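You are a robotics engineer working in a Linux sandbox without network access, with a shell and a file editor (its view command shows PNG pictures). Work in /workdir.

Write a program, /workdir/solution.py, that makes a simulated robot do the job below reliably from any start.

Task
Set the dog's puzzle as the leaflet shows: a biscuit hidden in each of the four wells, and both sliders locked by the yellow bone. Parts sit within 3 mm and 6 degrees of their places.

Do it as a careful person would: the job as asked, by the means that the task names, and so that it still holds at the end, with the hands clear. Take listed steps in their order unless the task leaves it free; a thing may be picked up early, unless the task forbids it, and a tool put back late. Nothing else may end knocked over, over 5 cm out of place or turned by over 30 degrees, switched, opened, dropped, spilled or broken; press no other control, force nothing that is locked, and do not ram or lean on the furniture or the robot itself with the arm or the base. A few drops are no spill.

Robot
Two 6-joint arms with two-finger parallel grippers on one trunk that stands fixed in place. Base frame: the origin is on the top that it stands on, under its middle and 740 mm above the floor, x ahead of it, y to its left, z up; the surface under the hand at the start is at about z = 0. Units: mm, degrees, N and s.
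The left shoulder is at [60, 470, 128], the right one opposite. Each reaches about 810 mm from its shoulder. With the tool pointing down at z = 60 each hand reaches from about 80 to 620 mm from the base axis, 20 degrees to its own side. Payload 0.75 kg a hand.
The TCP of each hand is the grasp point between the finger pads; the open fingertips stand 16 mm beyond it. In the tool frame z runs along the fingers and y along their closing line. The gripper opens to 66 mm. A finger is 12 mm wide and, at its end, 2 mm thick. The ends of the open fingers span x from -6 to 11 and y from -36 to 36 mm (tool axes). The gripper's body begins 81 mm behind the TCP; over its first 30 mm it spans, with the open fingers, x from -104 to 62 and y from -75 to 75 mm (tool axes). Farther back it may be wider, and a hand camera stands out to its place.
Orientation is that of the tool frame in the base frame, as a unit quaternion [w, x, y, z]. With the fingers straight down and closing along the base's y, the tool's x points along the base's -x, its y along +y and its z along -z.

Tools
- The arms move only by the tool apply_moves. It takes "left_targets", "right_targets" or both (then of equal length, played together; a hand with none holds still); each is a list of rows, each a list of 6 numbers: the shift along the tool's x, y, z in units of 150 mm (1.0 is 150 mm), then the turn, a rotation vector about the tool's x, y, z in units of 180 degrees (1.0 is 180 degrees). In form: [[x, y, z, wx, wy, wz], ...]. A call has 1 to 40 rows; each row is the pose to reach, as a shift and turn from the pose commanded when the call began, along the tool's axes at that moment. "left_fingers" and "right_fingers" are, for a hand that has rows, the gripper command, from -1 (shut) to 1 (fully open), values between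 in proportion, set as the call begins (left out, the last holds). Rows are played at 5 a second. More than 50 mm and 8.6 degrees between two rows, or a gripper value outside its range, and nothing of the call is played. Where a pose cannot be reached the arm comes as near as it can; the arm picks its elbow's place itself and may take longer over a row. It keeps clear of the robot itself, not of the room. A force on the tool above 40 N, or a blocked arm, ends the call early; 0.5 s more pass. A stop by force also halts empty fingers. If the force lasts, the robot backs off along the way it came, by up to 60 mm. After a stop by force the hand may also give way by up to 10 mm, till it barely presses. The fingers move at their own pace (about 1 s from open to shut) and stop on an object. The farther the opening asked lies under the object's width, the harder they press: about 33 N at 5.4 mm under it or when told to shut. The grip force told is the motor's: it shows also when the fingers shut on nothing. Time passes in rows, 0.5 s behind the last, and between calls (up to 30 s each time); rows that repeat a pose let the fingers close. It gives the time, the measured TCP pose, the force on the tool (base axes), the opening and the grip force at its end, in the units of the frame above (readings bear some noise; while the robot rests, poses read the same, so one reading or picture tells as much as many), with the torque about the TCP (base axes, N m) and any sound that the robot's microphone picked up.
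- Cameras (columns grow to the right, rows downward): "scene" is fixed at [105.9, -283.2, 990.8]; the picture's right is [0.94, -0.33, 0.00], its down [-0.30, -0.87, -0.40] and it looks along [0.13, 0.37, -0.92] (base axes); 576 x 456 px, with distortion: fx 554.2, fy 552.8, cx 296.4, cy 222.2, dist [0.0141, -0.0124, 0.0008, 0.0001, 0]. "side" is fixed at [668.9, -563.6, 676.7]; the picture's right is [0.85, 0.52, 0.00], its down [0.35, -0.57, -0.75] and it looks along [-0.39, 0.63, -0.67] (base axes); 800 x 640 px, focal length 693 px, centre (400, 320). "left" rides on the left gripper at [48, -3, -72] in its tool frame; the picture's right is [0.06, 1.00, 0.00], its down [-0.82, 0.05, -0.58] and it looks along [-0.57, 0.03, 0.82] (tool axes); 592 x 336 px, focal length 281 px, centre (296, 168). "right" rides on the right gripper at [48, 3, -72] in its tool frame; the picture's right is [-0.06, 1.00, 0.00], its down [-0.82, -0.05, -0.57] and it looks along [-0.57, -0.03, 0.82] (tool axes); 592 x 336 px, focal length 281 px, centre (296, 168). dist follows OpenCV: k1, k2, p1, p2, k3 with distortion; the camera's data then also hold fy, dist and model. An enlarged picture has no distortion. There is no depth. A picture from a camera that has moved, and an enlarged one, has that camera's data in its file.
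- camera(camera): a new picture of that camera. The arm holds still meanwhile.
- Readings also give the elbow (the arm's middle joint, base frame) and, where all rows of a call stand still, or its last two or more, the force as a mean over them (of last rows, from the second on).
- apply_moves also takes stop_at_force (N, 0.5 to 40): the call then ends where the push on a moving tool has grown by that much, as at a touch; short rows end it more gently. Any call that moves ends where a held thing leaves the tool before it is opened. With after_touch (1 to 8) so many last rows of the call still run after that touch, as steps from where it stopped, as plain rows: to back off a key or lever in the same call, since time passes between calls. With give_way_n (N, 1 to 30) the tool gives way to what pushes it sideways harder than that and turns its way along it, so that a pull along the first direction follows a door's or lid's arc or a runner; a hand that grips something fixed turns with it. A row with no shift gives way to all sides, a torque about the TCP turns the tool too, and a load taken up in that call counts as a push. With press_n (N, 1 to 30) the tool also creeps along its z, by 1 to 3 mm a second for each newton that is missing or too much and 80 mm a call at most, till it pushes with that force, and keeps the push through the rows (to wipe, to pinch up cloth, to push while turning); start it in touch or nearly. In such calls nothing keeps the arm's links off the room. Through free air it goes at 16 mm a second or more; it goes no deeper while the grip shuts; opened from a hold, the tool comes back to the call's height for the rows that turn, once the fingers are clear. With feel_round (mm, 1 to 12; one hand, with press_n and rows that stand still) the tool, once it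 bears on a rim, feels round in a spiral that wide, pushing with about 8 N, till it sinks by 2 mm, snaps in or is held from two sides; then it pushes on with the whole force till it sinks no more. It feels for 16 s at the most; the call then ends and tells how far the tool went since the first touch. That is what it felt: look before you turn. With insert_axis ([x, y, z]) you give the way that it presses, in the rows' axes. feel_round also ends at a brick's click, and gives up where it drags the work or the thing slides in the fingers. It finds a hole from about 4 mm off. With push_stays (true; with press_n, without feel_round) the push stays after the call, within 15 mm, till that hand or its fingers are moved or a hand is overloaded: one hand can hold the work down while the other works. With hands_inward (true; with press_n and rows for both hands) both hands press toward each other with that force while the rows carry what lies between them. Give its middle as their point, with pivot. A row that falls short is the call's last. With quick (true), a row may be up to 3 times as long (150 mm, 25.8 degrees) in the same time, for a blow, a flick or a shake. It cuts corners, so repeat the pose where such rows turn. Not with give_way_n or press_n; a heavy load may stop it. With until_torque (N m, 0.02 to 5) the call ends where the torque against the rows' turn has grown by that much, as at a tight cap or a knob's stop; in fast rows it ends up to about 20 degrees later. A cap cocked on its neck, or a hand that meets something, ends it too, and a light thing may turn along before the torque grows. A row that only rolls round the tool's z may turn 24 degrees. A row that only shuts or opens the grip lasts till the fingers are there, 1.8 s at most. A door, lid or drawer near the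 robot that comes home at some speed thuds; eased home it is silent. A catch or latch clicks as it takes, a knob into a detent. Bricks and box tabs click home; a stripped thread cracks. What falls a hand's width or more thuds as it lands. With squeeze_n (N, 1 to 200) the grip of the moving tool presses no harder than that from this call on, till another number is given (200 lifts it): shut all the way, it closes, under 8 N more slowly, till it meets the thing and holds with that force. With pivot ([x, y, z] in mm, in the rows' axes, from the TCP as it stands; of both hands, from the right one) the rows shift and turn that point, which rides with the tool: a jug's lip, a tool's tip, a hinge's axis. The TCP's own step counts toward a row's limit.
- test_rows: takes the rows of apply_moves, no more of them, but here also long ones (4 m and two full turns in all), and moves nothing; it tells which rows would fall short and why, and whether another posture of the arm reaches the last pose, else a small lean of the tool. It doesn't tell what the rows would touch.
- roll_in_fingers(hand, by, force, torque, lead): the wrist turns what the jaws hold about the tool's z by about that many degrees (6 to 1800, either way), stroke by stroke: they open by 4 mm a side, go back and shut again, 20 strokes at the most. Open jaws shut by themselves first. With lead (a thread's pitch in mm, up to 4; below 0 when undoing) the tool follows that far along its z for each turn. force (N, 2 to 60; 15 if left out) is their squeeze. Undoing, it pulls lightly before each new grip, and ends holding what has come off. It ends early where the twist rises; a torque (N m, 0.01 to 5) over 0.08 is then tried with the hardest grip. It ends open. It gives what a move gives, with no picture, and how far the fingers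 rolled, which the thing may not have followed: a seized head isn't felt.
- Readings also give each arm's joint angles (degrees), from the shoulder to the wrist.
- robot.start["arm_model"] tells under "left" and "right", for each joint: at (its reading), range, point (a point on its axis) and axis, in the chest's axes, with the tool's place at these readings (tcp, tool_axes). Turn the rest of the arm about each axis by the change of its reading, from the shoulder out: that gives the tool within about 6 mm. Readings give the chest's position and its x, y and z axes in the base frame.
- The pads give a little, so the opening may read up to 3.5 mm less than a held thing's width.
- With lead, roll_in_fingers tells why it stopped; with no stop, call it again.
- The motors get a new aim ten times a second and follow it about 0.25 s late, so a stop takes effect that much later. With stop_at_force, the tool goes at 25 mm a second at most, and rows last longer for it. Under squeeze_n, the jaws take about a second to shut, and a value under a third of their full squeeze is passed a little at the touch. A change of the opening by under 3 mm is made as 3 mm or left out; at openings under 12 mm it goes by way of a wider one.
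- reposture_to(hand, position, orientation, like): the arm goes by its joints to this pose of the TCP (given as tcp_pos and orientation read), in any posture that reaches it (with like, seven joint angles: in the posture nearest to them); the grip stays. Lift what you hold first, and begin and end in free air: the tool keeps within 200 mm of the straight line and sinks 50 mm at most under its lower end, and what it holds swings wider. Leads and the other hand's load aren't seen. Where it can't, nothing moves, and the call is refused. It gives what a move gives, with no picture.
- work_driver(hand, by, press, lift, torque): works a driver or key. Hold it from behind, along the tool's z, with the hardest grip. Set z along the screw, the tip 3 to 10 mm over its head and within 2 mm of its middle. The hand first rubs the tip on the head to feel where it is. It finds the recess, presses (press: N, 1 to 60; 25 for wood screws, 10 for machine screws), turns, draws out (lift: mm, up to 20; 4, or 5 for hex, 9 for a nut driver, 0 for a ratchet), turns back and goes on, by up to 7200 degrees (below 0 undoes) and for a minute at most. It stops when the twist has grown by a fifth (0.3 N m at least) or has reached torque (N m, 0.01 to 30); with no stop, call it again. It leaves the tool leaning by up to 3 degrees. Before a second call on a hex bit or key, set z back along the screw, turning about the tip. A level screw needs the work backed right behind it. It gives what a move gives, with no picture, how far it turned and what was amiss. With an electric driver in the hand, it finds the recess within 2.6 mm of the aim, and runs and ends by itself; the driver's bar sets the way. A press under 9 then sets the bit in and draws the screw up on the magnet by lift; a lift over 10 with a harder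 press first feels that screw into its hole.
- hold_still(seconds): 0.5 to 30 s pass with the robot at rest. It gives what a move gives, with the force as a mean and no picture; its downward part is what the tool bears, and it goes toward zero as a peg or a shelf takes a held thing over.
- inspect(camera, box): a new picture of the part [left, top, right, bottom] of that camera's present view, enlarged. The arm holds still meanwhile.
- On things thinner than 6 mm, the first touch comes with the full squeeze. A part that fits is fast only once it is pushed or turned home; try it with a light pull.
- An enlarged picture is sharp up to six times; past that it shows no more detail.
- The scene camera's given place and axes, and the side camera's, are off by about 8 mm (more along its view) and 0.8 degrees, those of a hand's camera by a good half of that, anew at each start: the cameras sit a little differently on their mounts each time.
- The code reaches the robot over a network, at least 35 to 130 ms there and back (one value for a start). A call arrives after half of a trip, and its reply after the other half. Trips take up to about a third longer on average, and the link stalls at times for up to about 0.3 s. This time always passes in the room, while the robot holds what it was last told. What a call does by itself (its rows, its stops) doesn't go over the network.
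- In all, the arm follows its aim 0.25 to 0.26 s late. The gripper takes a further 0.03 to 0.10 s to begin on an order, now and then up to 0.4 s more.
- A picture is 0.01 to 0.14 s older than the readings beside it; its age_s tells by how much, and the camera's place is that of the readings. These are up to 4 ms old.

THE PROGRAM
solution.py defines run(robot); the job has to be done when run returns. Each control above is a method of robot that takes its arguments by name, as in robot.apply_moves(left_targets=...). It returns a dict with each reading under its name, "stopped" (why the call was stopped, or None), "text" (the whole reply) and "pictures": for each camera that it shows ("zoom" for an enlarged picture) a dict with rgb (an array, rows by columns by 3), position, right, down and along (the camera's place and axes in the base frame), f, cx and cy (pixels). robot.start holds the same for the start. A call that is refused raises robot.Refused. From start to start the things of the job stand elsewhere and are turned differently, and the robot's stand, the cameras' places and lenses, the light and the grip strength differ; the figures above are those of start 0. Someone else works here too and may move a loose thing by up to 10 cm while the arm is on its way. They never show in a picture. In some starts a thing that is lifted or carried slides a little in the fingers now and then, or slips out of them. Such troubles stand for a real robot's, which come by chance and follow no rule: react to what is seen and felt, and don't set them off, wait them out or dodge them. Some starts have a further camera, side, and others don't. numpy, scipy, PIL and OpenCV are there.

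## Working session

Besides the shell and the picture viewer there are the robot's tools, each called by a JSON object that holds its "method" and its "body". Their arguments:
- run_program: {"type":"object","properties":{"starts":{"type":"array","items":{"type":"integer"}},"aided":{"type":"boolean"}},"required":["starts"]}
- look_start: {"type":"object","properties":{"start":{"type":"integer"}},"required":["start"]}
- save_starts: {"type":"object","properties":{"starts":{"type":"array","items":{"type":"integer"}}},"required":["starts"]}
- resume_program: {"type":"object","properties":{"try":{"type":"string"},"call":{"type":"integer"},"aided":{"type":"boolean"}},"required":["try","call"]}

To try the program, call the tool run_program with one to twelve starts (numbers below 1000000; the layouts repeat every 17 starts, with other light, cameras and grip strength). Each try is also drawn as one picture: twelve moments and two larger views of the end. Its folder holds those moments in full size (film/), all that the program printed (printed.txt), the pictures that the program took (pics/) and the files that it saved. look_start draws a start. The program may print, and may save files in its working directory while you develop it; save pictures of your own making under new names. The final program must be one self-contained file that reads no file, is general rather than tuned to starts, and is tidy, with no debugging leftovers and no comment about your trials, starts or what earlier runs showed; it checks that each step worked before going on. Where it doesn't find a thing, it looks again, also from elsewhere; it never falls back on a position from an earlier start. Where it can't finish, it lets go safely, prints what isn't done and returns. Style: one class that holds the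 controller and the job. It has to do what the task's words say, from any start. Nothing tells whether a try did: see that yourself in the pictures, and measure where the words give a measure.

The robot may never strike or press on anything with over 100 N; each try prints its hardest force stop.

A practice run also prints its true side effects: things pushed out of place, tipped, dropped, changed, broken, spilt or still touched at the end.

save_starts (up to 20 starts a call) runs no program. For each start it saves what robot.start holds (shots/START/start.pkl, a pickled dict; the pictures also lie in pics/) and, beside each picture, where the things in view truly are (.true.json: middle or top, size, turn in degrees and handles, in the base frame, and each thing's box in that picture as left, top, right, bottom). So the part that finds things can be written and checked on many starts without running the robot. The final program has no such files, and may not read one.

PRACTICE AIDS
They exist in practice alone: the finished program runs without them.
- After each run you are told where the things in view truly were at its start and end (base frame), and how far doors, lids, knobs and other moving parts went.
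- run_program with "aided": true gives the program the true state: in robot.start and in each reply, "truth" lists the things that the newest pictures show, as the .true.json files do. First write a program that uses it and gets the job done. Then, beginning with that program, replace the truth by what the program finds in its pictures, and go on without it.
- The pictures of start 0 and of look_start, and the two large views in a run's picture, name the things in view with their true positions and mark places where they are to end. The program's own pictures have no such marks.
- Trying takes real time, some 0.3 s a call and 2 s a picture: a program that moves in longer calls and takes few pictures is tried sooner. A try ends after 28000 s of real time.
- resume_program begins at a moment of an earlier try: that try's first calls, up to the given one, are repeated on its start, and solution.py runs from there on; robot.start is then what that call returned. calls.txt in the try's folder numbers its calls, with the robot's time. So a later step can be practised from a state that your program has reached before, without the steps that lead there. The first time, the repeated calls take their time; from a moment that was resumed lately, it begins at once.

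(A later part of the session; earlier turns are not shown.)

```bash
cd /workdir && ls && wc -l src/*.py && cat build.py && cat src/a_geometry.py src/b_shapes.py
```

```text
build.py
dev
mont.py
pics
runs
shots
show_starts.py
solution.py
src
src_v1
src_v2
start0
   99 src/a_geometry.py
  156 src/b_shapes.py
  377 src/c_vision.py
  170 src/d_arm.py
  364 src/e_control.py
  400 src/f_job.py
 1566 total
import glob,sys
def source(extra=()):
    return ''.join(open(f).read() for f in sorted(glob.glob('/workdir/src/*.py')))+''.join('\n\n'+open(f).read() for f in extra)
if __name__=='__main__':
    s=source(sys.argv[1:]); compile(s,'solution.py','exec'); open('/workdir/solution.py','w').write(s); print(len(s.splitlines()),'lines')
"""Sets the dog's puzzle: four biscuits, two sliders, the bone and both covers.

Poses are 4 x 4 matrices, lengths are in mm and angles in radians.
"""
from contextlib import suppress
from dataclasses import make_dataclass
from itertools import chain
from types import SimpleNamespace as Record

import cv2
import numpy as np

DEG = np.pi / 180
X, Y, Z = np.eye(3)


# ---------------------------------------------------------------- poses

def rotation(vector):
    return cv2.Rodrigues(np.asarray(vector, float))[0]


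def rotation_vector(matrix):
    skew = np.array([matrix[2, 1] - matrix[1, 2], matrix[0, 2] - matrix[2, 0], matrix[1, 0] - matrix[0, 1]]) / 2
    sine, cosine = np.linalg.norm(skew), (matrix[0, 0] + matrix[1, 1] + matrix[2, 2] - 1) / 2
    if sine < 1e-4:
        return skew if cosine > 0 else cv2.Rodrigues(np.array(matrix[:3, :3]))[0].ravel()
    return skew * np.arctan2(sine, cosine) / sine


def pose(shift=(0, 0, 0), turn=(0, 0, 0)):
    result = np.eye(4)
    result[:3, :3], result[:3, 3] = rotation(turn), shift
    return result


def pose_of_axes(position, axes):
    u, _, v = np.linalg.svd(np.array(axes, float).T)
    result = pose(position)
    result[:3, :3] = u @ v
    return result


def pose_of_quaternion(position, quaternion):
    vector = np.array(quaternion[1:], float)
    sine = max(np.linalg.norm(vector), 1e-9)
    return pose(position, vector / sine * 2 * np.arctan2(sine, quaternion[0]))


def inverse(frame):
    result = np.eye(4)
    result[:3, :3] = frame[:3, :3].T
    result[:3, 3] = -frame[:3, 3] @ frame[:3, :3]
    return result


def difference(start, end):
    """Shift and turn from one pose to another, in the axes of the first."""
    step = inverse(start) @ end
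    return np.r_[step[:3, 3], rotation_vector(step)]


def blend(start, end, share):
    step = difference(start, end) * share
    return start @ pose(step[:3], step[3:])


def transform(frame, points):
    return np.asarray(points, float) @ frame[:3, :3].T + frame[:3, 3]


def raised(frame, height):
    return pose(Z * height) @ frame


def heading(frame):
    return np.arctan2(frame[1, 0] - frame[0, 1], frame[0, 0] + frame[1, 1])


def tilt(frame):
    return np.arccos(np.clip(frame[2, 2], -1, 1))


def levelled(frame, height=0.0):
    return pose((frame[0, 3], frame[1, 3], height), Z * heading(frame))


def wrapped(angle, period=2 * np.pi):
    return (angle + period / 2) % period - period / 2


def unit(vectors):
    return vectors / np.maximum(np.linalg.norm(vectors, axis=-1, keepdims=True), 1e-9)


def grid(*axes):
    return np.stack(np.meshgrid(*axes, indexing='ij'), -1).reshape(-1, len(axes)).astype(float)


# ---------------------------------------------------------------- shapes
# The board's x runs along its channel, its y from the channel toward the paw print.

RAIL_TOP, BOARD_TOP, FLOOR, WELL_FLOOR = 42.0, 37.0, 29.0, 9.0
CHANNEL_Y, CHANNEL_END, SLIDER_X = -40.0, 82.5, 55.5
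ROUND_AT, SQUARE_AT = (-52.0, 46.0), (52.0, 46.0)
WELLS = ((-SLIDER_X, CHANNEL_Y), (SLIDER_X, CHANNEL_Y), ROUND_AT, SQUARE_AT)
WELL_RADIUS = 17.0
FINGERTIP = 16.0


def board_height(x, y):
    """Height of the bare board over points of its own frame; 0 beside it."""
    along, across = abs(x), abs(y - CHANNEL_Y)
    height = BOARD_TOP * (np.hypot(np.maximum(along - 88.5, 0), np.maximum(abs(y) - 75.5, 0)) < 16.5)
    height[(along < CHANNEL_END) & (across < 26)] = FLOOR
    height[np.hypot(x - ROUND_AT[0], y - ROUND_AT[1]) < 26] = FLOOR
    height[np.maximum(abs(x - SQUARE_AT[0]), abs(y - SQUARE_AT[1])) < 24] = FLOOR
    height[np.minimum(np.hypot(along - SLIDER_X, across),
                      np.hypot(along - SQUARE_AT[0], y - SQUARE_AT[1])) < WELL_RADIUS] = WELL_FLOOR
    height[(along > 29.2) & (along < 89.8) & (across > 20.3) & (across < 35.7)] = RAIL_TOP
    return height


def line_edge(start, end, bright, spacing=3.0, polar=1):
    """Rows of point, tangent, way to the brighter side, and whether that side is sure."""
    start, end = np.array(start, float), np.array(end, float)
    count = max(2, int(np.linalg.norm(end - start) / spacing))
    share = 0.04 + 0.92 * (np.arange(count)[:, None] + 0.5) / count
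    return np.c_[start + (end - start) * share, np.tile(np.r_[unit(end - start), bright, polar], (count, 1))]


def oval_edge(centre, a, b, count, outward=1, polar=1, first=0.0, span=2 * np.pi):
    angle = first + span * (np.arange(count) + 0.5) / count
    cos, sin, zero = np.cos(angle), np.sin(angle), np.zeros(count)
    return np.c_[np.c_[a * cos, b * sin, zero] + centre, unit(np.c_[-a * sin, b * cos, zero]),
                 outward * unit(np.c_[b * cos, a * sin, zero]), zero + polar]


def board_edges():
    top, paw, rail = BOARD_TOP, BOARD_TOP + 0.4, RAIL_TOP - 0.2
    sx, sy = SQUARE_AT
    edges = [oval_edge((*ROUND_AT, top), 25.9, 25.9, 60), oval_edge((0, 40.2, paw), 7.5, 6.6, 18)]
    edges += [oval_edge((*well, FLOOR), WELL_RADIUS, WELL_RADIUS, 36) for well in WELLS]
    for s in (1, -1):
        edges += [line_edge((-88.5, 92 * s, top), (88.5, 92 * s, top), -s * Y, 4),
                  line_edge((105 * s, -75.5, top), (105 * s, 75.5, top), -s * X, 4),
                  line_edge((-29, CHANNEL_Y + 26 * s, top), (29, CHANNEL_Y + 26 * s, top), s * Y, 2),
                  line_edge((CHANNEL_END * s, -60, top), (CHANNEL_END * s, -20, top), s * X),
                  line_edge((sx - 24, sy + 24 * s, top), (sx + 24, sy + 24 * s, top), s * Y, 2.5),
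                  line_edge((sx + 24 * s, sy - 24, top), (sx + 24 * s, sy + 24, top), s * X, 2.5),
                  oval_edge((11.05 * s, 47.7, paw), 3, 3.85, 10), oval_edge((3.95 * s, 55.25, paw), 3, 3.85, 10)]
        for t in (1, -1):
            inner, outer = CHANNEL_Y + 20.2 * t, CHANNEL_Y + 35.8 * t
            edges += [oval_edge((88.5 * s, 75.5 * t, top), 16.5, 16.5, 5, -1, 1, np.arctan2(t, s) - np.pi / 4, np.pi / 2),
                      line_edge((29.2 * s, inner, rail), (89.8 * s, inner, rail), t * Y, 4, 0),
                      line_edge((29.2 * s, outer, rail), (89.8 * s, outer, rail), t * Y, 4, 0),
                      line_edge((29.2 * s, inner, rail), (29.2 * s, outer, rail), -s * X, 4, 0),
                      line_edge((89.8 * s, inner, rail), (89.8 * s, outer, rail), s * X, 4, 0)]
            edges += [oval_edge((x * s, CHANNEL_Y + 31 * t, RAIL_TOP + 0.3), 2.85, 2.85, 8, 1, 0) for x in (38, 81)]
    return np.vstack(edges)


def finger_edges(opening):
    """The outline of both fingers as the hand's camera sees it, in the tool frame."""
    edges = []
    for s in (1, -1):
        near, far = np.array([7.7, s * opening / 2, FINGERTIP]), np.array([-2.25, s * opening / 2, FINGERTIP])
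        back = near + 1.6 * s * Y
        edges += [line_edge(near, far, -s * Y, 1), line_edge(near, back, X + Z, 1),
                  line_edge(back, back + 22 * np.array([0.192, 0.463 * s, -1]), X + s * Y, 1),
                  line_edge(far, far + 50 * np.array([-0.36, 0.1 * s, -1]), -s * Y, 2)]
    return np.vstack(edges)


def finger_solid(opening, side):
    """Corners of a hull round one finger, in the tool frame."""
    corners = [(7.7 + 0.192 * h, y, FINGERTIP - h) for h in (0, 66) for y in (0.1 * h, 1.6 + 0.463 * h)]
    corners += [(-2.3 - 0.36 * h, y, FINGERTIP - h) for h in (0, 66) for y in (0.1 * h, 1.6 + 0.463 * h)]
    return (np.array(corners) + Y * opening / 2) * (1, side, 1)


def block(half_x, half_y, low, high, bevel):
    corners = grid((1, -1), (1, -1), (1, -1))[:, None]
    ways = np.array([X, Y, Z, unit(X + Y), unit(X + Z), unit(Y + Z)])
    half = np.array([half_x, half_y, (high - low) / 2])
    return (corners * (half - bevel + bevel * ways)).reshape(-1, 3) + Z * (low + high) / 2


def turned(profile, x=0.0, y=0.0, count=36):
    angle = np.arange(count) * 2 * np.pi / count
    return np.vstack([np.c_[x + r * np.cos(angle), y + r * np.sin(angle), np.full(count, z)] for r, z in profile])


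def knob(foot):
    head = ((8.7, 14.6), (10, 15.1), (10.5, 16.4), (10.5, 20.2), (10, 21.4), (8.7, 21.9))
    return [turned(((9, foot), (9, foot + 16)), count=24), turned([(r, foot + z) for r, z in head], count=24)]


def bone_solids():
    posts = [turned(((6.2, 14), (6.2, 32), (4.1, 34)), x, y, 16) for x, y in grid((19, -19), (5.25, -5.25))]
    return [block(28, 25, 0, 14, 1.3), block(16, 6, 14, 34, 2.2)] + posts


# solids: convex pieces; posts: (radius, height) of cylinders round it; period: the turn that looks the same (0: any);
# tips, hold: heights of the fingertips and of the pads' touch in the grip;
# hue, palest: its range of hues and least saturation; tint: the mix of colours that shows it best.
BISCUIT = Record(name='biscuit', count=4, height=15.5, radius=13.5, period=0, tips=7.5, hold=10, squeeze=6,
                 solids=[turned(((11.6, 0), (12.8, 1.3), (13.35, 5.5), (13.35, 9.8), (12.8, 14), (11.6, 15.3)))],
                 posts=((13.5, 16),), hue=(17, 35), palest=0.3, tint=(1, 0, -1))
SLIDER = Record(name='slider', count=2, height=35, radius=36, period=np.pi, tips=20, hold=30, squeeze=200,
                solids=[block(26, 25, 0, 6.9, 1), block(26, 17.9, 6.9, 12.9, 1)] + knob(13),
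                posts=((35, 13), (11, 35)), hue=(195, 240), palest=0.2, tint=(-1, 0, 1))
BONE = Record(name='bone', count=1, height=34, radius=37.5, period=np.pi, tips=20, hold=26, squeeze=200,
              solids=bone_solids(), posts=((36, 14), (26, 34)), hue=(37, 62), palest=0.3, tint=(0, 1, -1))
ROUND_COVER = Record(name='round cover', count=1, height=52, radius=25, period=0, tips=37, hold=47, squeeze=200,
                     solids=[turned(((25, 0), (25, 11.7), (16.2, 29.8)), count=48)] + knob(29.8),
                     posts=((25, 20), (20, 30), (11, 52)), hue=(-14, 11), palest=0.22, tint=(1, -1, 0))
SQUARE_COVER = Record(name='square cover', count=1, height=40, radius=32.5, period=np.pi / 2, tips=25, hold=35, squeeze=200,
                      solids=[block(23, 23, 0, 17.9, 1.2)] + knob(17.9),
                      posts=((31, 18), (11, 40)), hue=(90, 155), palest=0.14, tint=(-1, 1, 0))
KINDS = (BISCUIT, SLIDER, BONE, ROUND_COVER, SQUARE_COVER)
for _k in KINDS:
    _k.skin = np.vstack([np.vstack([v, (v + v[::-1] * (1, 1, 0) + v * (0, 0, 1)) / 2]) for v in _k.solids]) * (0.92, 0.92, 1)
    _k.tippings = (0, 15, 35, 60, 90) if _k is BISCUIT else (0, 15, 35, 60, 90, 120, 150, 180)
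BOARD_EDGES = board_edges()
Part = make_dataclass('Part', ['kind', 'pose'], eq=False)
Place = make_dataclass('Place', ['kind', 'name', 'rest', 'entry', 'part'], eq=False)

# The leaflet's frame lies in the middle of its lower edge, with y pointing to its back.
LEAFLET_HALF, LEAFLET_DEPTH, LEAFLET_TOP = 210.0, 193.0, np.array([0.0, 148.0, 263.0])
LEAFLET_SOLID = np.array([X * s * LEAFLET_HALF + corner for s in (1, -1)
                          for corner in (0 * Y, LEAFLET_TOP, Y * LEAFLET_DEPTH)])
BOARD_SOLID = np.vstack([turned(((16.5, 0), (16.5, BOARD_TOP)), x, y, 16) for x, y in grid((88.5, -88.5), (75.5, -75.5))])


def leaflet_places():
    """The places in the board's frame, in the leaflet's order; a part is put in at entry and ends at rest."""
    def place(kind, name, rest, entry=None):
        return Place(kind, name, pose(rest), pose(entry or rest), None)

    gap = (0, CHANNEL_Y, FLOOR)
    names = ('first slider', 'second slider', 'round cover', 'square cover')
    return [*(place(BISCUIT, f'biscuit under the {name}', (*at, WELL_FLOOR), (*at, FLOOR + 2))
              for name, at in zip(names, WELLS)),
            *(place(SLIDER, name, (*at, FLOOR), gap) for name, at in zip(names[:2], WELLS)),
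            place(BONE, 'bone', gap),
            place(ROUND_COVER, names[2], (*ROUND_AT, FLOOR)),
            place(SQUARE_COVER, names[3], (*SQUARE_AT, FLOOR))]


def thickness(kind, yaw):
    """What the fingers span when they take a part at this yaw of the hand; None where they get no hold."""
    if kind is not BONE:
        return 26.5 if kind is BISCUIT else 21.0
    return 12.0 if abs(np.sin(yaw)) < 0.01 else 50.4 if abs(np.cos(yaw)) < 0.01 else None
```

```bash
cd /workdir && cat src/c_vision.py
```

```text
# ---------------------------------------------------------------- pictures

def table_colour(picture):
    rgb = picture['rgb'].astype(np.float32)
    _, saturation, value = cv2.split(cv2.cvtColor(rgb / 255, cv2.COLOR_RGB2HSV))
    grey = (saturation < 0.3) & (value > 0.3) & (value < 0.75)
    return np.median(rgb[grey], 0) if grey.sum() > 500 else np.full(3, 135.0, np.float32)


def camera_pose(picture):
    return pose_of_axes(picture['position'], [picture['right'], picture['down'], picture['along']])


def view_of(picture, table, frame):
    """A picture with the table's colour scaled to (1, 1, 1), taken by a camera at frame."""
    rgb = cv2.GaussianBlur(picture['rgb'].astype(np.float32), (0, 0), 0.7) / table
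    hue, saturation, value = cv2.split(cv2.cvtColor(rgb, cv2.COLOR_RGB2HSV))
    return Record(rgb=rgb, hue=np.where(hue > 300, hue - 360, hue), saturation=saturation, value=value, frame=frame,
                  f=picture['f'], centre=np.array([picture['cx'], picture['cy']]) - 0.5,
                  hidden=np.zeros(value.shape, np.uint8))


def project(view, frame, points):
    local = transform(inverse(view.frame) @ frame, points)
    return view.centre + view.f * local[..., :2] / np.maximum(local[..., 2:], 1.0)


def on_plane(view, pixel, height):
    ray = view.frame[:3, :3] @ np.r_[(pixel - view.centre) / view.f, 1]
    return view.frame[:3, 3] + ray * (height - view.frame[2, 3]) / min(ray[2], -0.05)


def sample(image, pixels, outside=0):
    pixels = np.clip(pixels, -100, 5000).astype(np.float32)
    flat = pixels if pixels.ndim == 3 else pixels[None]
    values = cv2.remap(image, flat, None, cv2.INTER_LINEAR, borderMode=cv2.BORDER_CONSTANT, borderValue=(outside,) * 3)
    return values if pixels.ndim == 3 else values[0]


def silhouette(view, frame, solids, corner=(0, 0), shape=None):
    mask = np.zeros(shape or view.value.shape, np.uint8)
    for solid in solids:
        pixels = np.clip(project(view, frame, solid) - corner, -5000, 5000)
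        cv2.fillConvexPoly(mask, cv2.convexHull((pixels * 8).astype(np.int32)), 1, cv2.LINE_8, 3)
    return mask


def grown(mask, pixels):
    return cv2.dilate(mask.astype(np.uint8), cv2.getStructuringElement(cv2.MORPH_ELLIPSE, (2 * pixels + 1,) * 2))


def robot_pixels(view):
    """Broad dark and grey patches, and what is known to be hidden."""
    dark = ((view.value < 0.5) & (view.saturation < 0.35)).astype(np.uint8)
    return view.hidden | cv2.morphologyEx(dark, cv2.MORPH_OPEN, np.ones((5, 5), np.uint8))


def colour_mask(view, kind):
    return (view.hue > kind.hue[0]) & (view.hue < kind.hue[1]) & (view.saturation > kind.palest) & (view.value > 0.2)


# ---------------------------------------------------------------- fitting shapes to edges

def edge_offsets(image, pixels, normals, reach, polar, least):
    """How far along each normal the nearest strong edge lies, and whether there is one."""
    steps = np.arange(-reach - 1, reach + 1.01, 0.5)
    line = pixels[:, None] + normals[:, None] * steps[:, None]
    aside = (normals[:, ::-1] * (1.2, -1.2))[:, None]
    profile = sum(sample(image, line + side * aside, np.nan) for side in (-1, 0, 1)) / 3
    slope = np.nan_to_num(profile[:, 2:] - profile[:, :-2]).reshape(len(pixels), len(steps) - 2, -1)
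    strength = np.linalg.norm(slope, axis=2) * (slope.sum(2) * np.reshape(polar, (-1, 1)) >= 0)
    before, middle, after = strength[:, :-2], strength[:, 1:-1], strength[:, 2:]
    score = middle * (middle >= before) * (middle >= after) * np.exp(-0.8 * (steps[2:-2] / reach) ** 2)
    rows, best = np.arange(len(pixels)), score.argmax(1)
    a, b, c = before[rows, best], middle[rows, best], after[rows, best]
    fine = np.clip(0.5 * (a - c) / np.minimum(a - 2 * b + c, -1e-6), -1, 1)
    return steps[2:-2][best] + 0.5 * fine, (score.max(1) > 0) & (b > least)


def edge_outline(view, frame, edges):
    points = edges[:, :3]
    pixels = project(view, frame, points)
    normals = unit(project(view, frame, points + 0.1 * edges[:, 3:6]) - pixels)[:, ::-1] * (1, -1)
    side = ((project(view, frame, points + 0.1 * edges[:, 6:9]) - pixels) * normals).sum(1)
    return points, pixels, normals * np.sign(side)[:, None], edges[:, 9]


def solid_outline(view, frame, solids):
    """Points on the outline of a union of convex solids, with normals that point into it."""
    hulls = []
    for solid in solids:
        pixels = project(view, frame, solid)
        ring = cv2.convexHull(pixels.astype(np.float32), returnPoints=False)[:, 0]
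        sides = np.roll(pixels[ring], -1, 0) - pixels[ring]
        hulls.append((solid[ring], pixels[ring], np.linalg.norm(sides, axis=1), unit(sides)[:, ::-1] * (-1, 1)))
    spacing = max(2.0, max(hull[2].sum() for hull in hulls) / 160)
    points, normals = [], []
    for corners, _, lengths, inward in hulls:
        run = np.r_[0, np.cumsum(lengths)]
        at = np.arange(spacing / 2, run[-1], spacing)
        side = np.searchsorted(run, at, 'right') - 1
        share = ((at - run[side]) / lengths[side])[:, None]
        ring = corners[side] * (1 - share) + np.roll(corners, -1, 0)[side] * share
        pixels, free = project(view, frame, ring), np.ones(len(ring), bool)
        for other, outline, _, other_inward in hulls:
            if other is not corners:
                free &= ((pixels[:, None] - outline) * other_inward).sum(2).min(1) < -0.3
        points.append(ring[free])
        normals.append(inward[side][free])
    points = np.vstack(points)
    return points, project(view, frame, points), np.vstack(normals), np.ones(len(points))


def fit_edges(view, image, outline, start, spread, reaches, least, hidden, prior=None):
    """The pose near start whose outline lies on the image's edges; spread is how far it may stray from the prior."""
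    frame, prior, firmness = start, start if prior is None else prior, np.diag(1 / np.square(spread))
    fit = Record(pose=start, share=0.0, count=0, doubt=np.diag(np.square(spread)))
    for reach in reaches:
        points, pixels, normals, polar = outline(frame)
        seen = sample(hidden, pixels, 1) == 0 if len(points) else np.zeros(0, bool)
        if seen.sum() < 8:
            return fit
        points, pixels, normals, polar = points[seen], pixels[seen], normals[seen], polar[seen]
        offsets, found = edge_offsets(image, pixels, normals, reach, polar, least)
        goals = pixels + normals * offsets[:, None]
        for _ in range(3):
            relative = inverse(view.frame) @ frame
            local = transform(relative, points)
            flat = local[:, :2] / local[:, 2:]
            misses = ((goals - view.centre - view.f * flat) * normals).sum(1)
            pull = (np.c_[normals, -(normals * flat).sum(1)] * view.f / local[:, 2:]) @ relative[:3, :3]
            jacobian = np.c_[pull, np.cross(points, pull)]
            weighted = jacobian.T * found / (1 + (misses / max(0.6, reach / 4)) ** 2)
            doubt = np.linalg.inv(weighted @ jacobian + firmness)
            step = doubt @ (weighted @ misses + firmness @ difference(frame, prior))
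            frame = frame @ pose(step[:3], step[3:])
        agree = found & (abs(misses) < 1.2)
        fit = Record(pose=frame, share=agree.mean(), count=agree.sum(), doubt=doubt)
    return fit


def spread_of(flat, height, lean, turn):
    return np.array([flat, flat, height, lean * DEG, lean * DEG, turn * DEG])


def fit_mount(view, opening):
    """The camera's true pose in the tool frame, from the outline of the fingers; view.frame is the given one."""
    edges = finger_edges(opening)
    fits = [fit_edges(view, view.rgb, lambda frame: edge_outline(view, frame, edges), pose(view.frame[:3, :3] @ shift),
                      spread_of(8, 8, 0.6, 0.6), (24, 16, 12, 9, 7, 5, 3, 2, 2), 0.06, view.hidden, pose())
            for shift in grid((0,), (-6, 0, 6), (-8, 0, 8))]
    return max(fits, key=lambda fit: fit.count)


# ---------------------------------------------------------------- the board

def in_sight(view, board, points):
    """Which points of the board's frame the board itself doesn't hide."""
    ways = unit(transform(inverse(board), view.frame[:3, 3]) - points)
    rays = points[:, None] + ways[:, None] * np.arange(1.5, 45, 1.5)[:, None]
    return (board_height(rays[..., 0], rays[..., 1]) < rays[..., 2]).all(1)


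def fit_board(view, start, spread, reaches):
    edges = BOARD_EDGES[in_sight(view, start, BOARD_EDGES[:, :3])]
    coloured = (view.saturation > 0.35) & ((view.hue < 14) | (view.hue > 60))
    return fit_edges(view, view.rgb, lambda frame: edge_outline(view, frame, edges), start, spread, reaches, 0.03,
                     grown(robot_pixels(view) | coloured, 2))


def board_guesses(view, middle, span, count=3):
    """The likeliest poses of the board within span of middle, from its pattern of cream and wood seen from above."""
    cell, half = 3.0, 50
    steps = np.arange(-half - int(span / cell), half + int(span / cell) + 1) * cell
    ground = np.c_[grid(steps, steps) + middle[:2], np.full(len(steps) ** 2, BOARD_TOP)]
    pixels = project(view, pose(), ground).reshape(len(steps), len(steps), 2)
    warmth = 1 - view.rgb[..., 2] / np.maximum(view.rgb[..., 0], 0.05)
    wood = (view.saturation > 0.3) & (view.hue > 18) & (view.hue < 42) & (view.value > 0.2)
    plain = (view.saturation < 0.3) & (view.value > 0.6)
    cream = plain * np.clip((warmth - 0.04) / 0.06, 0, 1) * np.clip((view.value - 0.85) / 0.3, 0, 1)
    layers = np.dstack([cream, wood, plain - cream]) * (robot_pixels(view) == 0)[..., None]
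    plan = sample(layers.astype(np.float32), pixels)
    local = np.c_[grid(*[np.arange(-half, half + 1) * cell] * 2), np.zeros((2 * half + 1) ** 2)]
    found = []
    for yaw in np.arange(0, 360, 6) * DEG:
        x, y, _ = (local @ rotation(Z * yaw)).T
        height, rim = board_height(x, y), (abs(x) < 123) & (abs(y) < 110)
        pattern = np.select([height[:, None] == BOARD_TOP, height[:, None] > 0, rim[:, None]],
                            [(1, -1.5, -1), (-1.5, 2, -1.5), (-2, -0.2, 0.3)], 0.0)
        score = cv2.matchTemplate(plan, pattern.reshape(2 * half + 1, -1, 3).astype(np.float32), cv2.TM_CCORR)
        i, j = np.unravel_index(score.argmax(), score.shape)
        found.append((score[i, j], pose((middle[0] + steps[i + half], middle[1] + steps[j + half], 0), Z * yaw)))
    guesses = []
    for score, frame in sorted(found, key=lambda item: -item[0]):
        gaps = [difference(frame, other) for other in guesses]
        if score > 0 and all(np.hypot(gap[0], gap[1]) > 25 or abs(gap[5]) > 20 * DEG for gap in gaps):
            guesses.append(frame)
    return guesses[:count]


def find_board(view, middle, span, spread):
    scale = view.f / np.linalg.norm(view.frame[:3, 3] - np.r_[middle[:2], BOARD_TOP])
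    reaches = [max(2.0, min(reach * scale, 22)) for reach in (12, 9, 7, 5, 3.5, 2.5, 1.5, 1)]
    fits = [fit_board(view, guess, spread, reaches) for guess in board_guesses(view, middle, span)]
    fits = [fit for fit in fits if fit.share > 0.5 and fit.count > 80]
    return max(fits, key=lambda fit: fit.count * fit.share, default=None)


# ---------------------------------------------------------------- the leaflet

def find_leaflet(view):
    """The leaflet's pose and how well it shows: print on its face, paper against the table along its lower edges."""
    free = grown(robot_pixels(view), 3) == 0
    paper = np.minimum(view.value, 1.5) + 2.5 * (1 - view.rgb[..., 2] / np.maximum(view.rgb[..., 0], 0.05))
    paper = cv2.blur(np.where(free & (view.saturation < 0.25), paper, -100).astype(np.float32), (3, 3))
    paper[paper < 0] = np.nan
    ink = (abs(view.value - cv2.GaussianBlur(view.value, (0, 0), 2)) > 0.05) & free
    ink = np.where(free, np.clip(cv2.blur(ink.astype(np.float32), (21, 21)) * 25 - 1, -1, 1), 0).astype(np.float32)
    foot = X * np.linspace(-0.95, 0.95, 14)[:, None] * LEAFLET_HALF
    flank = LEAFLET_TOP * np.linspace(0.05, 0.7, 6)[:, None]
    rim = np.vstack([foot, flank + X * LEAFLET_HALF, flank - X * LEAFLET_HALF])
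    inward = np.vstack([np.tile(unit(LEAFLET_TOP), (14, 1)), np.tile(-X, (6, 1)), np.tile(X, (6, 1))])
    face = grid((-0.75, -0.25, 0.25, 0.75), (0.15, 0.45, 0.75)) @ np.array([X * LEAFLET_HALF, LEAFLET_TOP])

    def best_of(places, yaws, gap):
        best = (-np.inf, 0.0, places[0])
        for yaw in yaws:
            facing = places[places @ rotation(Z * yaw)[:2, 1] > 0.5 * np.linalg.norm(places, axis=1)]
            if len(facing):
                spots, turn = np.c_[facing, np.zeros(len(facing))][:, None], rotation(-Z * yaw)
                inner, outer = (sample(paper, project(view, pose(), spots + (rim + s * gap * inward) @ turn), np.nan)
                                for s in (1, -1))
                scores = np.nansum(np.clip((inner - outer) / 0.2, -1, 1), axis=1) / len(rim)
                scores += 0.4 * sample(ink, project(view, pose(), spots + face @ turn)).mean(1)
                best = max(best, (scores.max(), yaw, facing[scores.argmax()]), key=lambda item: item[0])
        return best

    _, yaw, place = best_of(grid(np.arange(-400, 750, 12), np.arange(-450, 450, 12)), np.arange(0, 360, 5) * DEG, 14)
    score, yaw, place = best_of(place + grid(*[np.arange(-24, 25, 3)] * 2), yaw + np.arange(-5, 6) * DEG, 7)
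    return Record(pose=pose((*place, 0), Z * yaw), score=score)


# ---------------------------------------------------------------- the loose parts

def colour_contrast(view, kind):
    return np.maximum(view.rgb @ np.array(kind.tint, np.float32), 0) / (0.35 + 0.65 * view.rgb.mean(2))


def overlap(view, frame, kind, mask, hidden):
    """How well a part at frame accounts for the pixels of its colour, and what share of it is in sight."""
    pixels = project(view, frame, np.vstack(kind.solids))
    low, high = np.floor(pixels.min(0)).astype(int) - 4, np.ceil(pixels.max(0)).astype(int) + 5
    if (high - low).max() > 1500:
        return 0.0, 0.0
    window = np.dstack(np.meshgrid(np.arange(low[0], high[0]), np.arange(low[1], high[1])))
    shape = silhouette(view, frame, kind.solids, low, window.shape[:2]) > 0
    free, coloured = sample(hidden, window, 1) == 0, sample(mask, window) > 0
    either = ((shape | coloured) & free).sum()
    return (shape & coloured & free).sum() / max(either, 1), (shape & free).sum() / max(shape.sum(), 1)


def fit_part(view, kind, start, spread, reach, board=None):
    """Fits a part within about reach of start; with the board's pose, by what stands out of the board.

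    hug is the share of its outline with its colour inside and none outside; afloat counts the points of the outline
    that show although the board should hide them.
    """
    def outline(frame):
        rows = points, pixels, normals, _ = solid_outline(view, frame, kind.solids)
        if board is None:
            return rows
        seen = in_sight(view, board, transform(inverse(board) @ frame, points)) | (sample(mask, pixels + normals) > 0)
        return [row[seen] for row in rows]

    hidden, mask = robot_pixels(view), colour_mask(view, kind).astype(np.uint8)
    scale = view.f / np.linalg.norm(view.frame[:3, 3] - start[:3, 3])
    reaches = [max(2.0, min(reach * scale * share, 20)) for share in (1, 0.7, 0.5, 0.3)]
    contrast, near_hidden = colour_contrast(view, kind), grown(hidden, 3)
    flat = np.minimum(contrast, 0.3) + 0.3 * cv2.GaussianBlur(mask.astype(np.float32), (0, 0), 1)
    fit = fit_edges(view, flat, outline, start, spread, reaches, 0.03, near_hidden)
    fit = fit_edges(view, contrast, outline, fit.pose, spread, (2.5, 2), 0.03, near_hidden, start)
    fit.match, fit.seen = overlap(view, fit.pose, kind, mask, grown(hidden, 2))
    points, pixels, normals, _ = outline(fit.pose)
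    fit.hug = fit.afloat = 0
    if fit.count:
        inside, brink, outside = (sample(mask, pixels + depth * normals) > 0 for depth in (3.5, 0.5, -3.5))
        free = sample(near_hidden, pixels, 1) == 0
        fit.hug = (inside & ~outside & free).sum() / max(free.sum(), 1)
        if board is not None:
            fit.afloat = (brink & free & ~in_sight(view, board, transform(raised(inverse(board) @ fit.pose, 3), points))).sum()
    return fit


def fit_biscuit(view, starts, spread, reaches):
    """The best fit of a biscuit's outline by any change of colour, as it is much like the board's wood."""
    def outline(frame):
        *rows, polar = solid_outline(view, frame, BISCUIT.solids)
        return (*rows, 0 * polar)

    hidden = grown(view.hidden, 3)
    return max((fit_edges(view, view.rgb, outline, start, spread, reaches, 0.04, hidden) for start in starts),
               key=lambda fit: fit.share)


def fit_biscuit_in_well(view, board, well):
    """The best fit of the rim of a biscuit's top, for one that lies flat in a well."""
    rim = oval_edge((0, 0, 15), 12.2, 12.2, 40, -1)

    def outline(frame):
        return edge_outline(view, frame, rim[in_sight(view, board, transform(inverse(board) @ frame, rim[:, :3]))])

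    hidden = grown(view.hidden, 3)
    fits = [fit_edges(view, view.rgb, outline, board @ well @ pose(shift), spread_of(2.5, 0.2, 0.2, 0.1), (3, 2, 2),
                      0.05, hidden) for shift in (0 * X, *turned(((2.2, 0),), count=6))]
    return max(fits, key=lambda fit: fit.count)


def blobs(view, kind, floor):
    """The patches of a kind's colour that are about as large as such a part, each with the place that it shows."""
    mask = (colour_mask(view, kind) & (robot_pixels(view) == 0)).astype(np.uint8)
    count, labels, stats, centres = cv2.connectedComponentsWithStats(cv2.morphologyEx(mask, cv2.MORPH_OPEN, np.ones((3, 3))))
    found = []
    for label in range(1, count):
        place, area = on_plane(view, centres[label], floor + 0.4 * kind.height), stats[label, cv2.CC_STAT_AREA]
        distance = np.linalg.norm(view.frame[:3, 3] - place)
        if 0.2 < area / (np.pi * (kind.radius * view.f / distance) ** 2) < 4 and area >= 25 and \
                distance < 0.22 * view.f * kind.radius and -150 < place[0] < 800 and abs(place[1]) < 650:
            found.append(((labels == label).astype(np.uint8), place))
    return found


def find_parts(view, kind, sureness):
    """Fits of all parts of one kind that stand upright on the table; sureness is the spread of the table's height."""
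    hidden, fits = robot_pixels(view), []
    for blob, place in blobs(view, kind, 0):
        starts = [pose((*place[:2], 0), Z * yaw) for yaw in np.arange(0, kind.period or 0.1, 15 * DEG)]
        for step in (8, 4):
            starts = sorted(starts, key=lambda frame: -overlap(view, frame, kind, blob, hidden)[0])[:4]
            starts = [pose((*shift, 0)) @ frame for frame in starts for shift in grid(*[(-step, 0, step)] * 2)]
        starts = sorted(starts, key=lambda frame: -overlap(view, frame, kind, blob, hidden)[0])
        other = next((frame for frame in starts if abs(wrapped(heading(frame) - heading(starts[0]), np.pi)) > 0.6), None)
        spread = spread_of(30, sureness, 0.3, 30 if kind.period else 0.1)
        fit = max((fit_part(view, kind, frame, spread, 6) for frame in (starts[0], other) if frame is not None),
                  key=lambda fit: fit.match + fit.share)
        if min(fit.match, fit.share) > 0.6 and fit.match + fit.share > 1.45 and fit.seen > 0.45:
            fits.append(fit)
    return fits


def clearance(kind, frame, board):
    """How high a part at frame is over the table or the board."""
    x, y, z = transform(inverse(board) @ frame, kind.skin).T
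    return (z - board_height(x, y)).min()


def find_stray(view, kind, board):
    """The best fit of a part that lies in any way on the table or the board, or None."""
    hidden, eye, fits = robot_pixels(view), view.frame[:3, 3], []
    spins = [pose(turn=Z * spin) @ pose(-0.35 * kind.height * Z) for spin in np.arange(0, kind.period or 0.1, np.pi / 2)]

    def dropped(turn, ray):
        frame = pose(eye + ray * (eye[2] - 85)) @ turn
        for _ in range(5):
            frame = pose(ray * max(0.8 * clearance(kind, frame, board), -3)) @ frame
        return frame

    for blob, place in blobs(view, kind, FLOOR / 2):
        for tip in kind.tippings:
            starts = [dropped(pose(turn=Z * yaw) @ pose(turn=X * tip * DEG) @ spin, (place - eye) / (eye[2] - place[2]))
                      for yaw in np.arange(0, 360, 20) * DEG for spin in spins]
            starts.sort(key=lambda frame: -overlap(view, frame, kind, blob, hidden)[0])
            fits += [fit_part(view, kind, frame, spread_of(8, 8, 15, 15), 7, board) for frame in starts[:4]]
    fits = [fit for fit in fits if fit.match > 0.7 and fit.share > 0.6 and fit.seen > 0.5
            and abs(clearance(kind, fit.pose, board)) < 9]
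    return max(fits, key=lambda fit: 2 * fit.match + fit.share - 0.06 * tilt(fit.pose), default=None)
```

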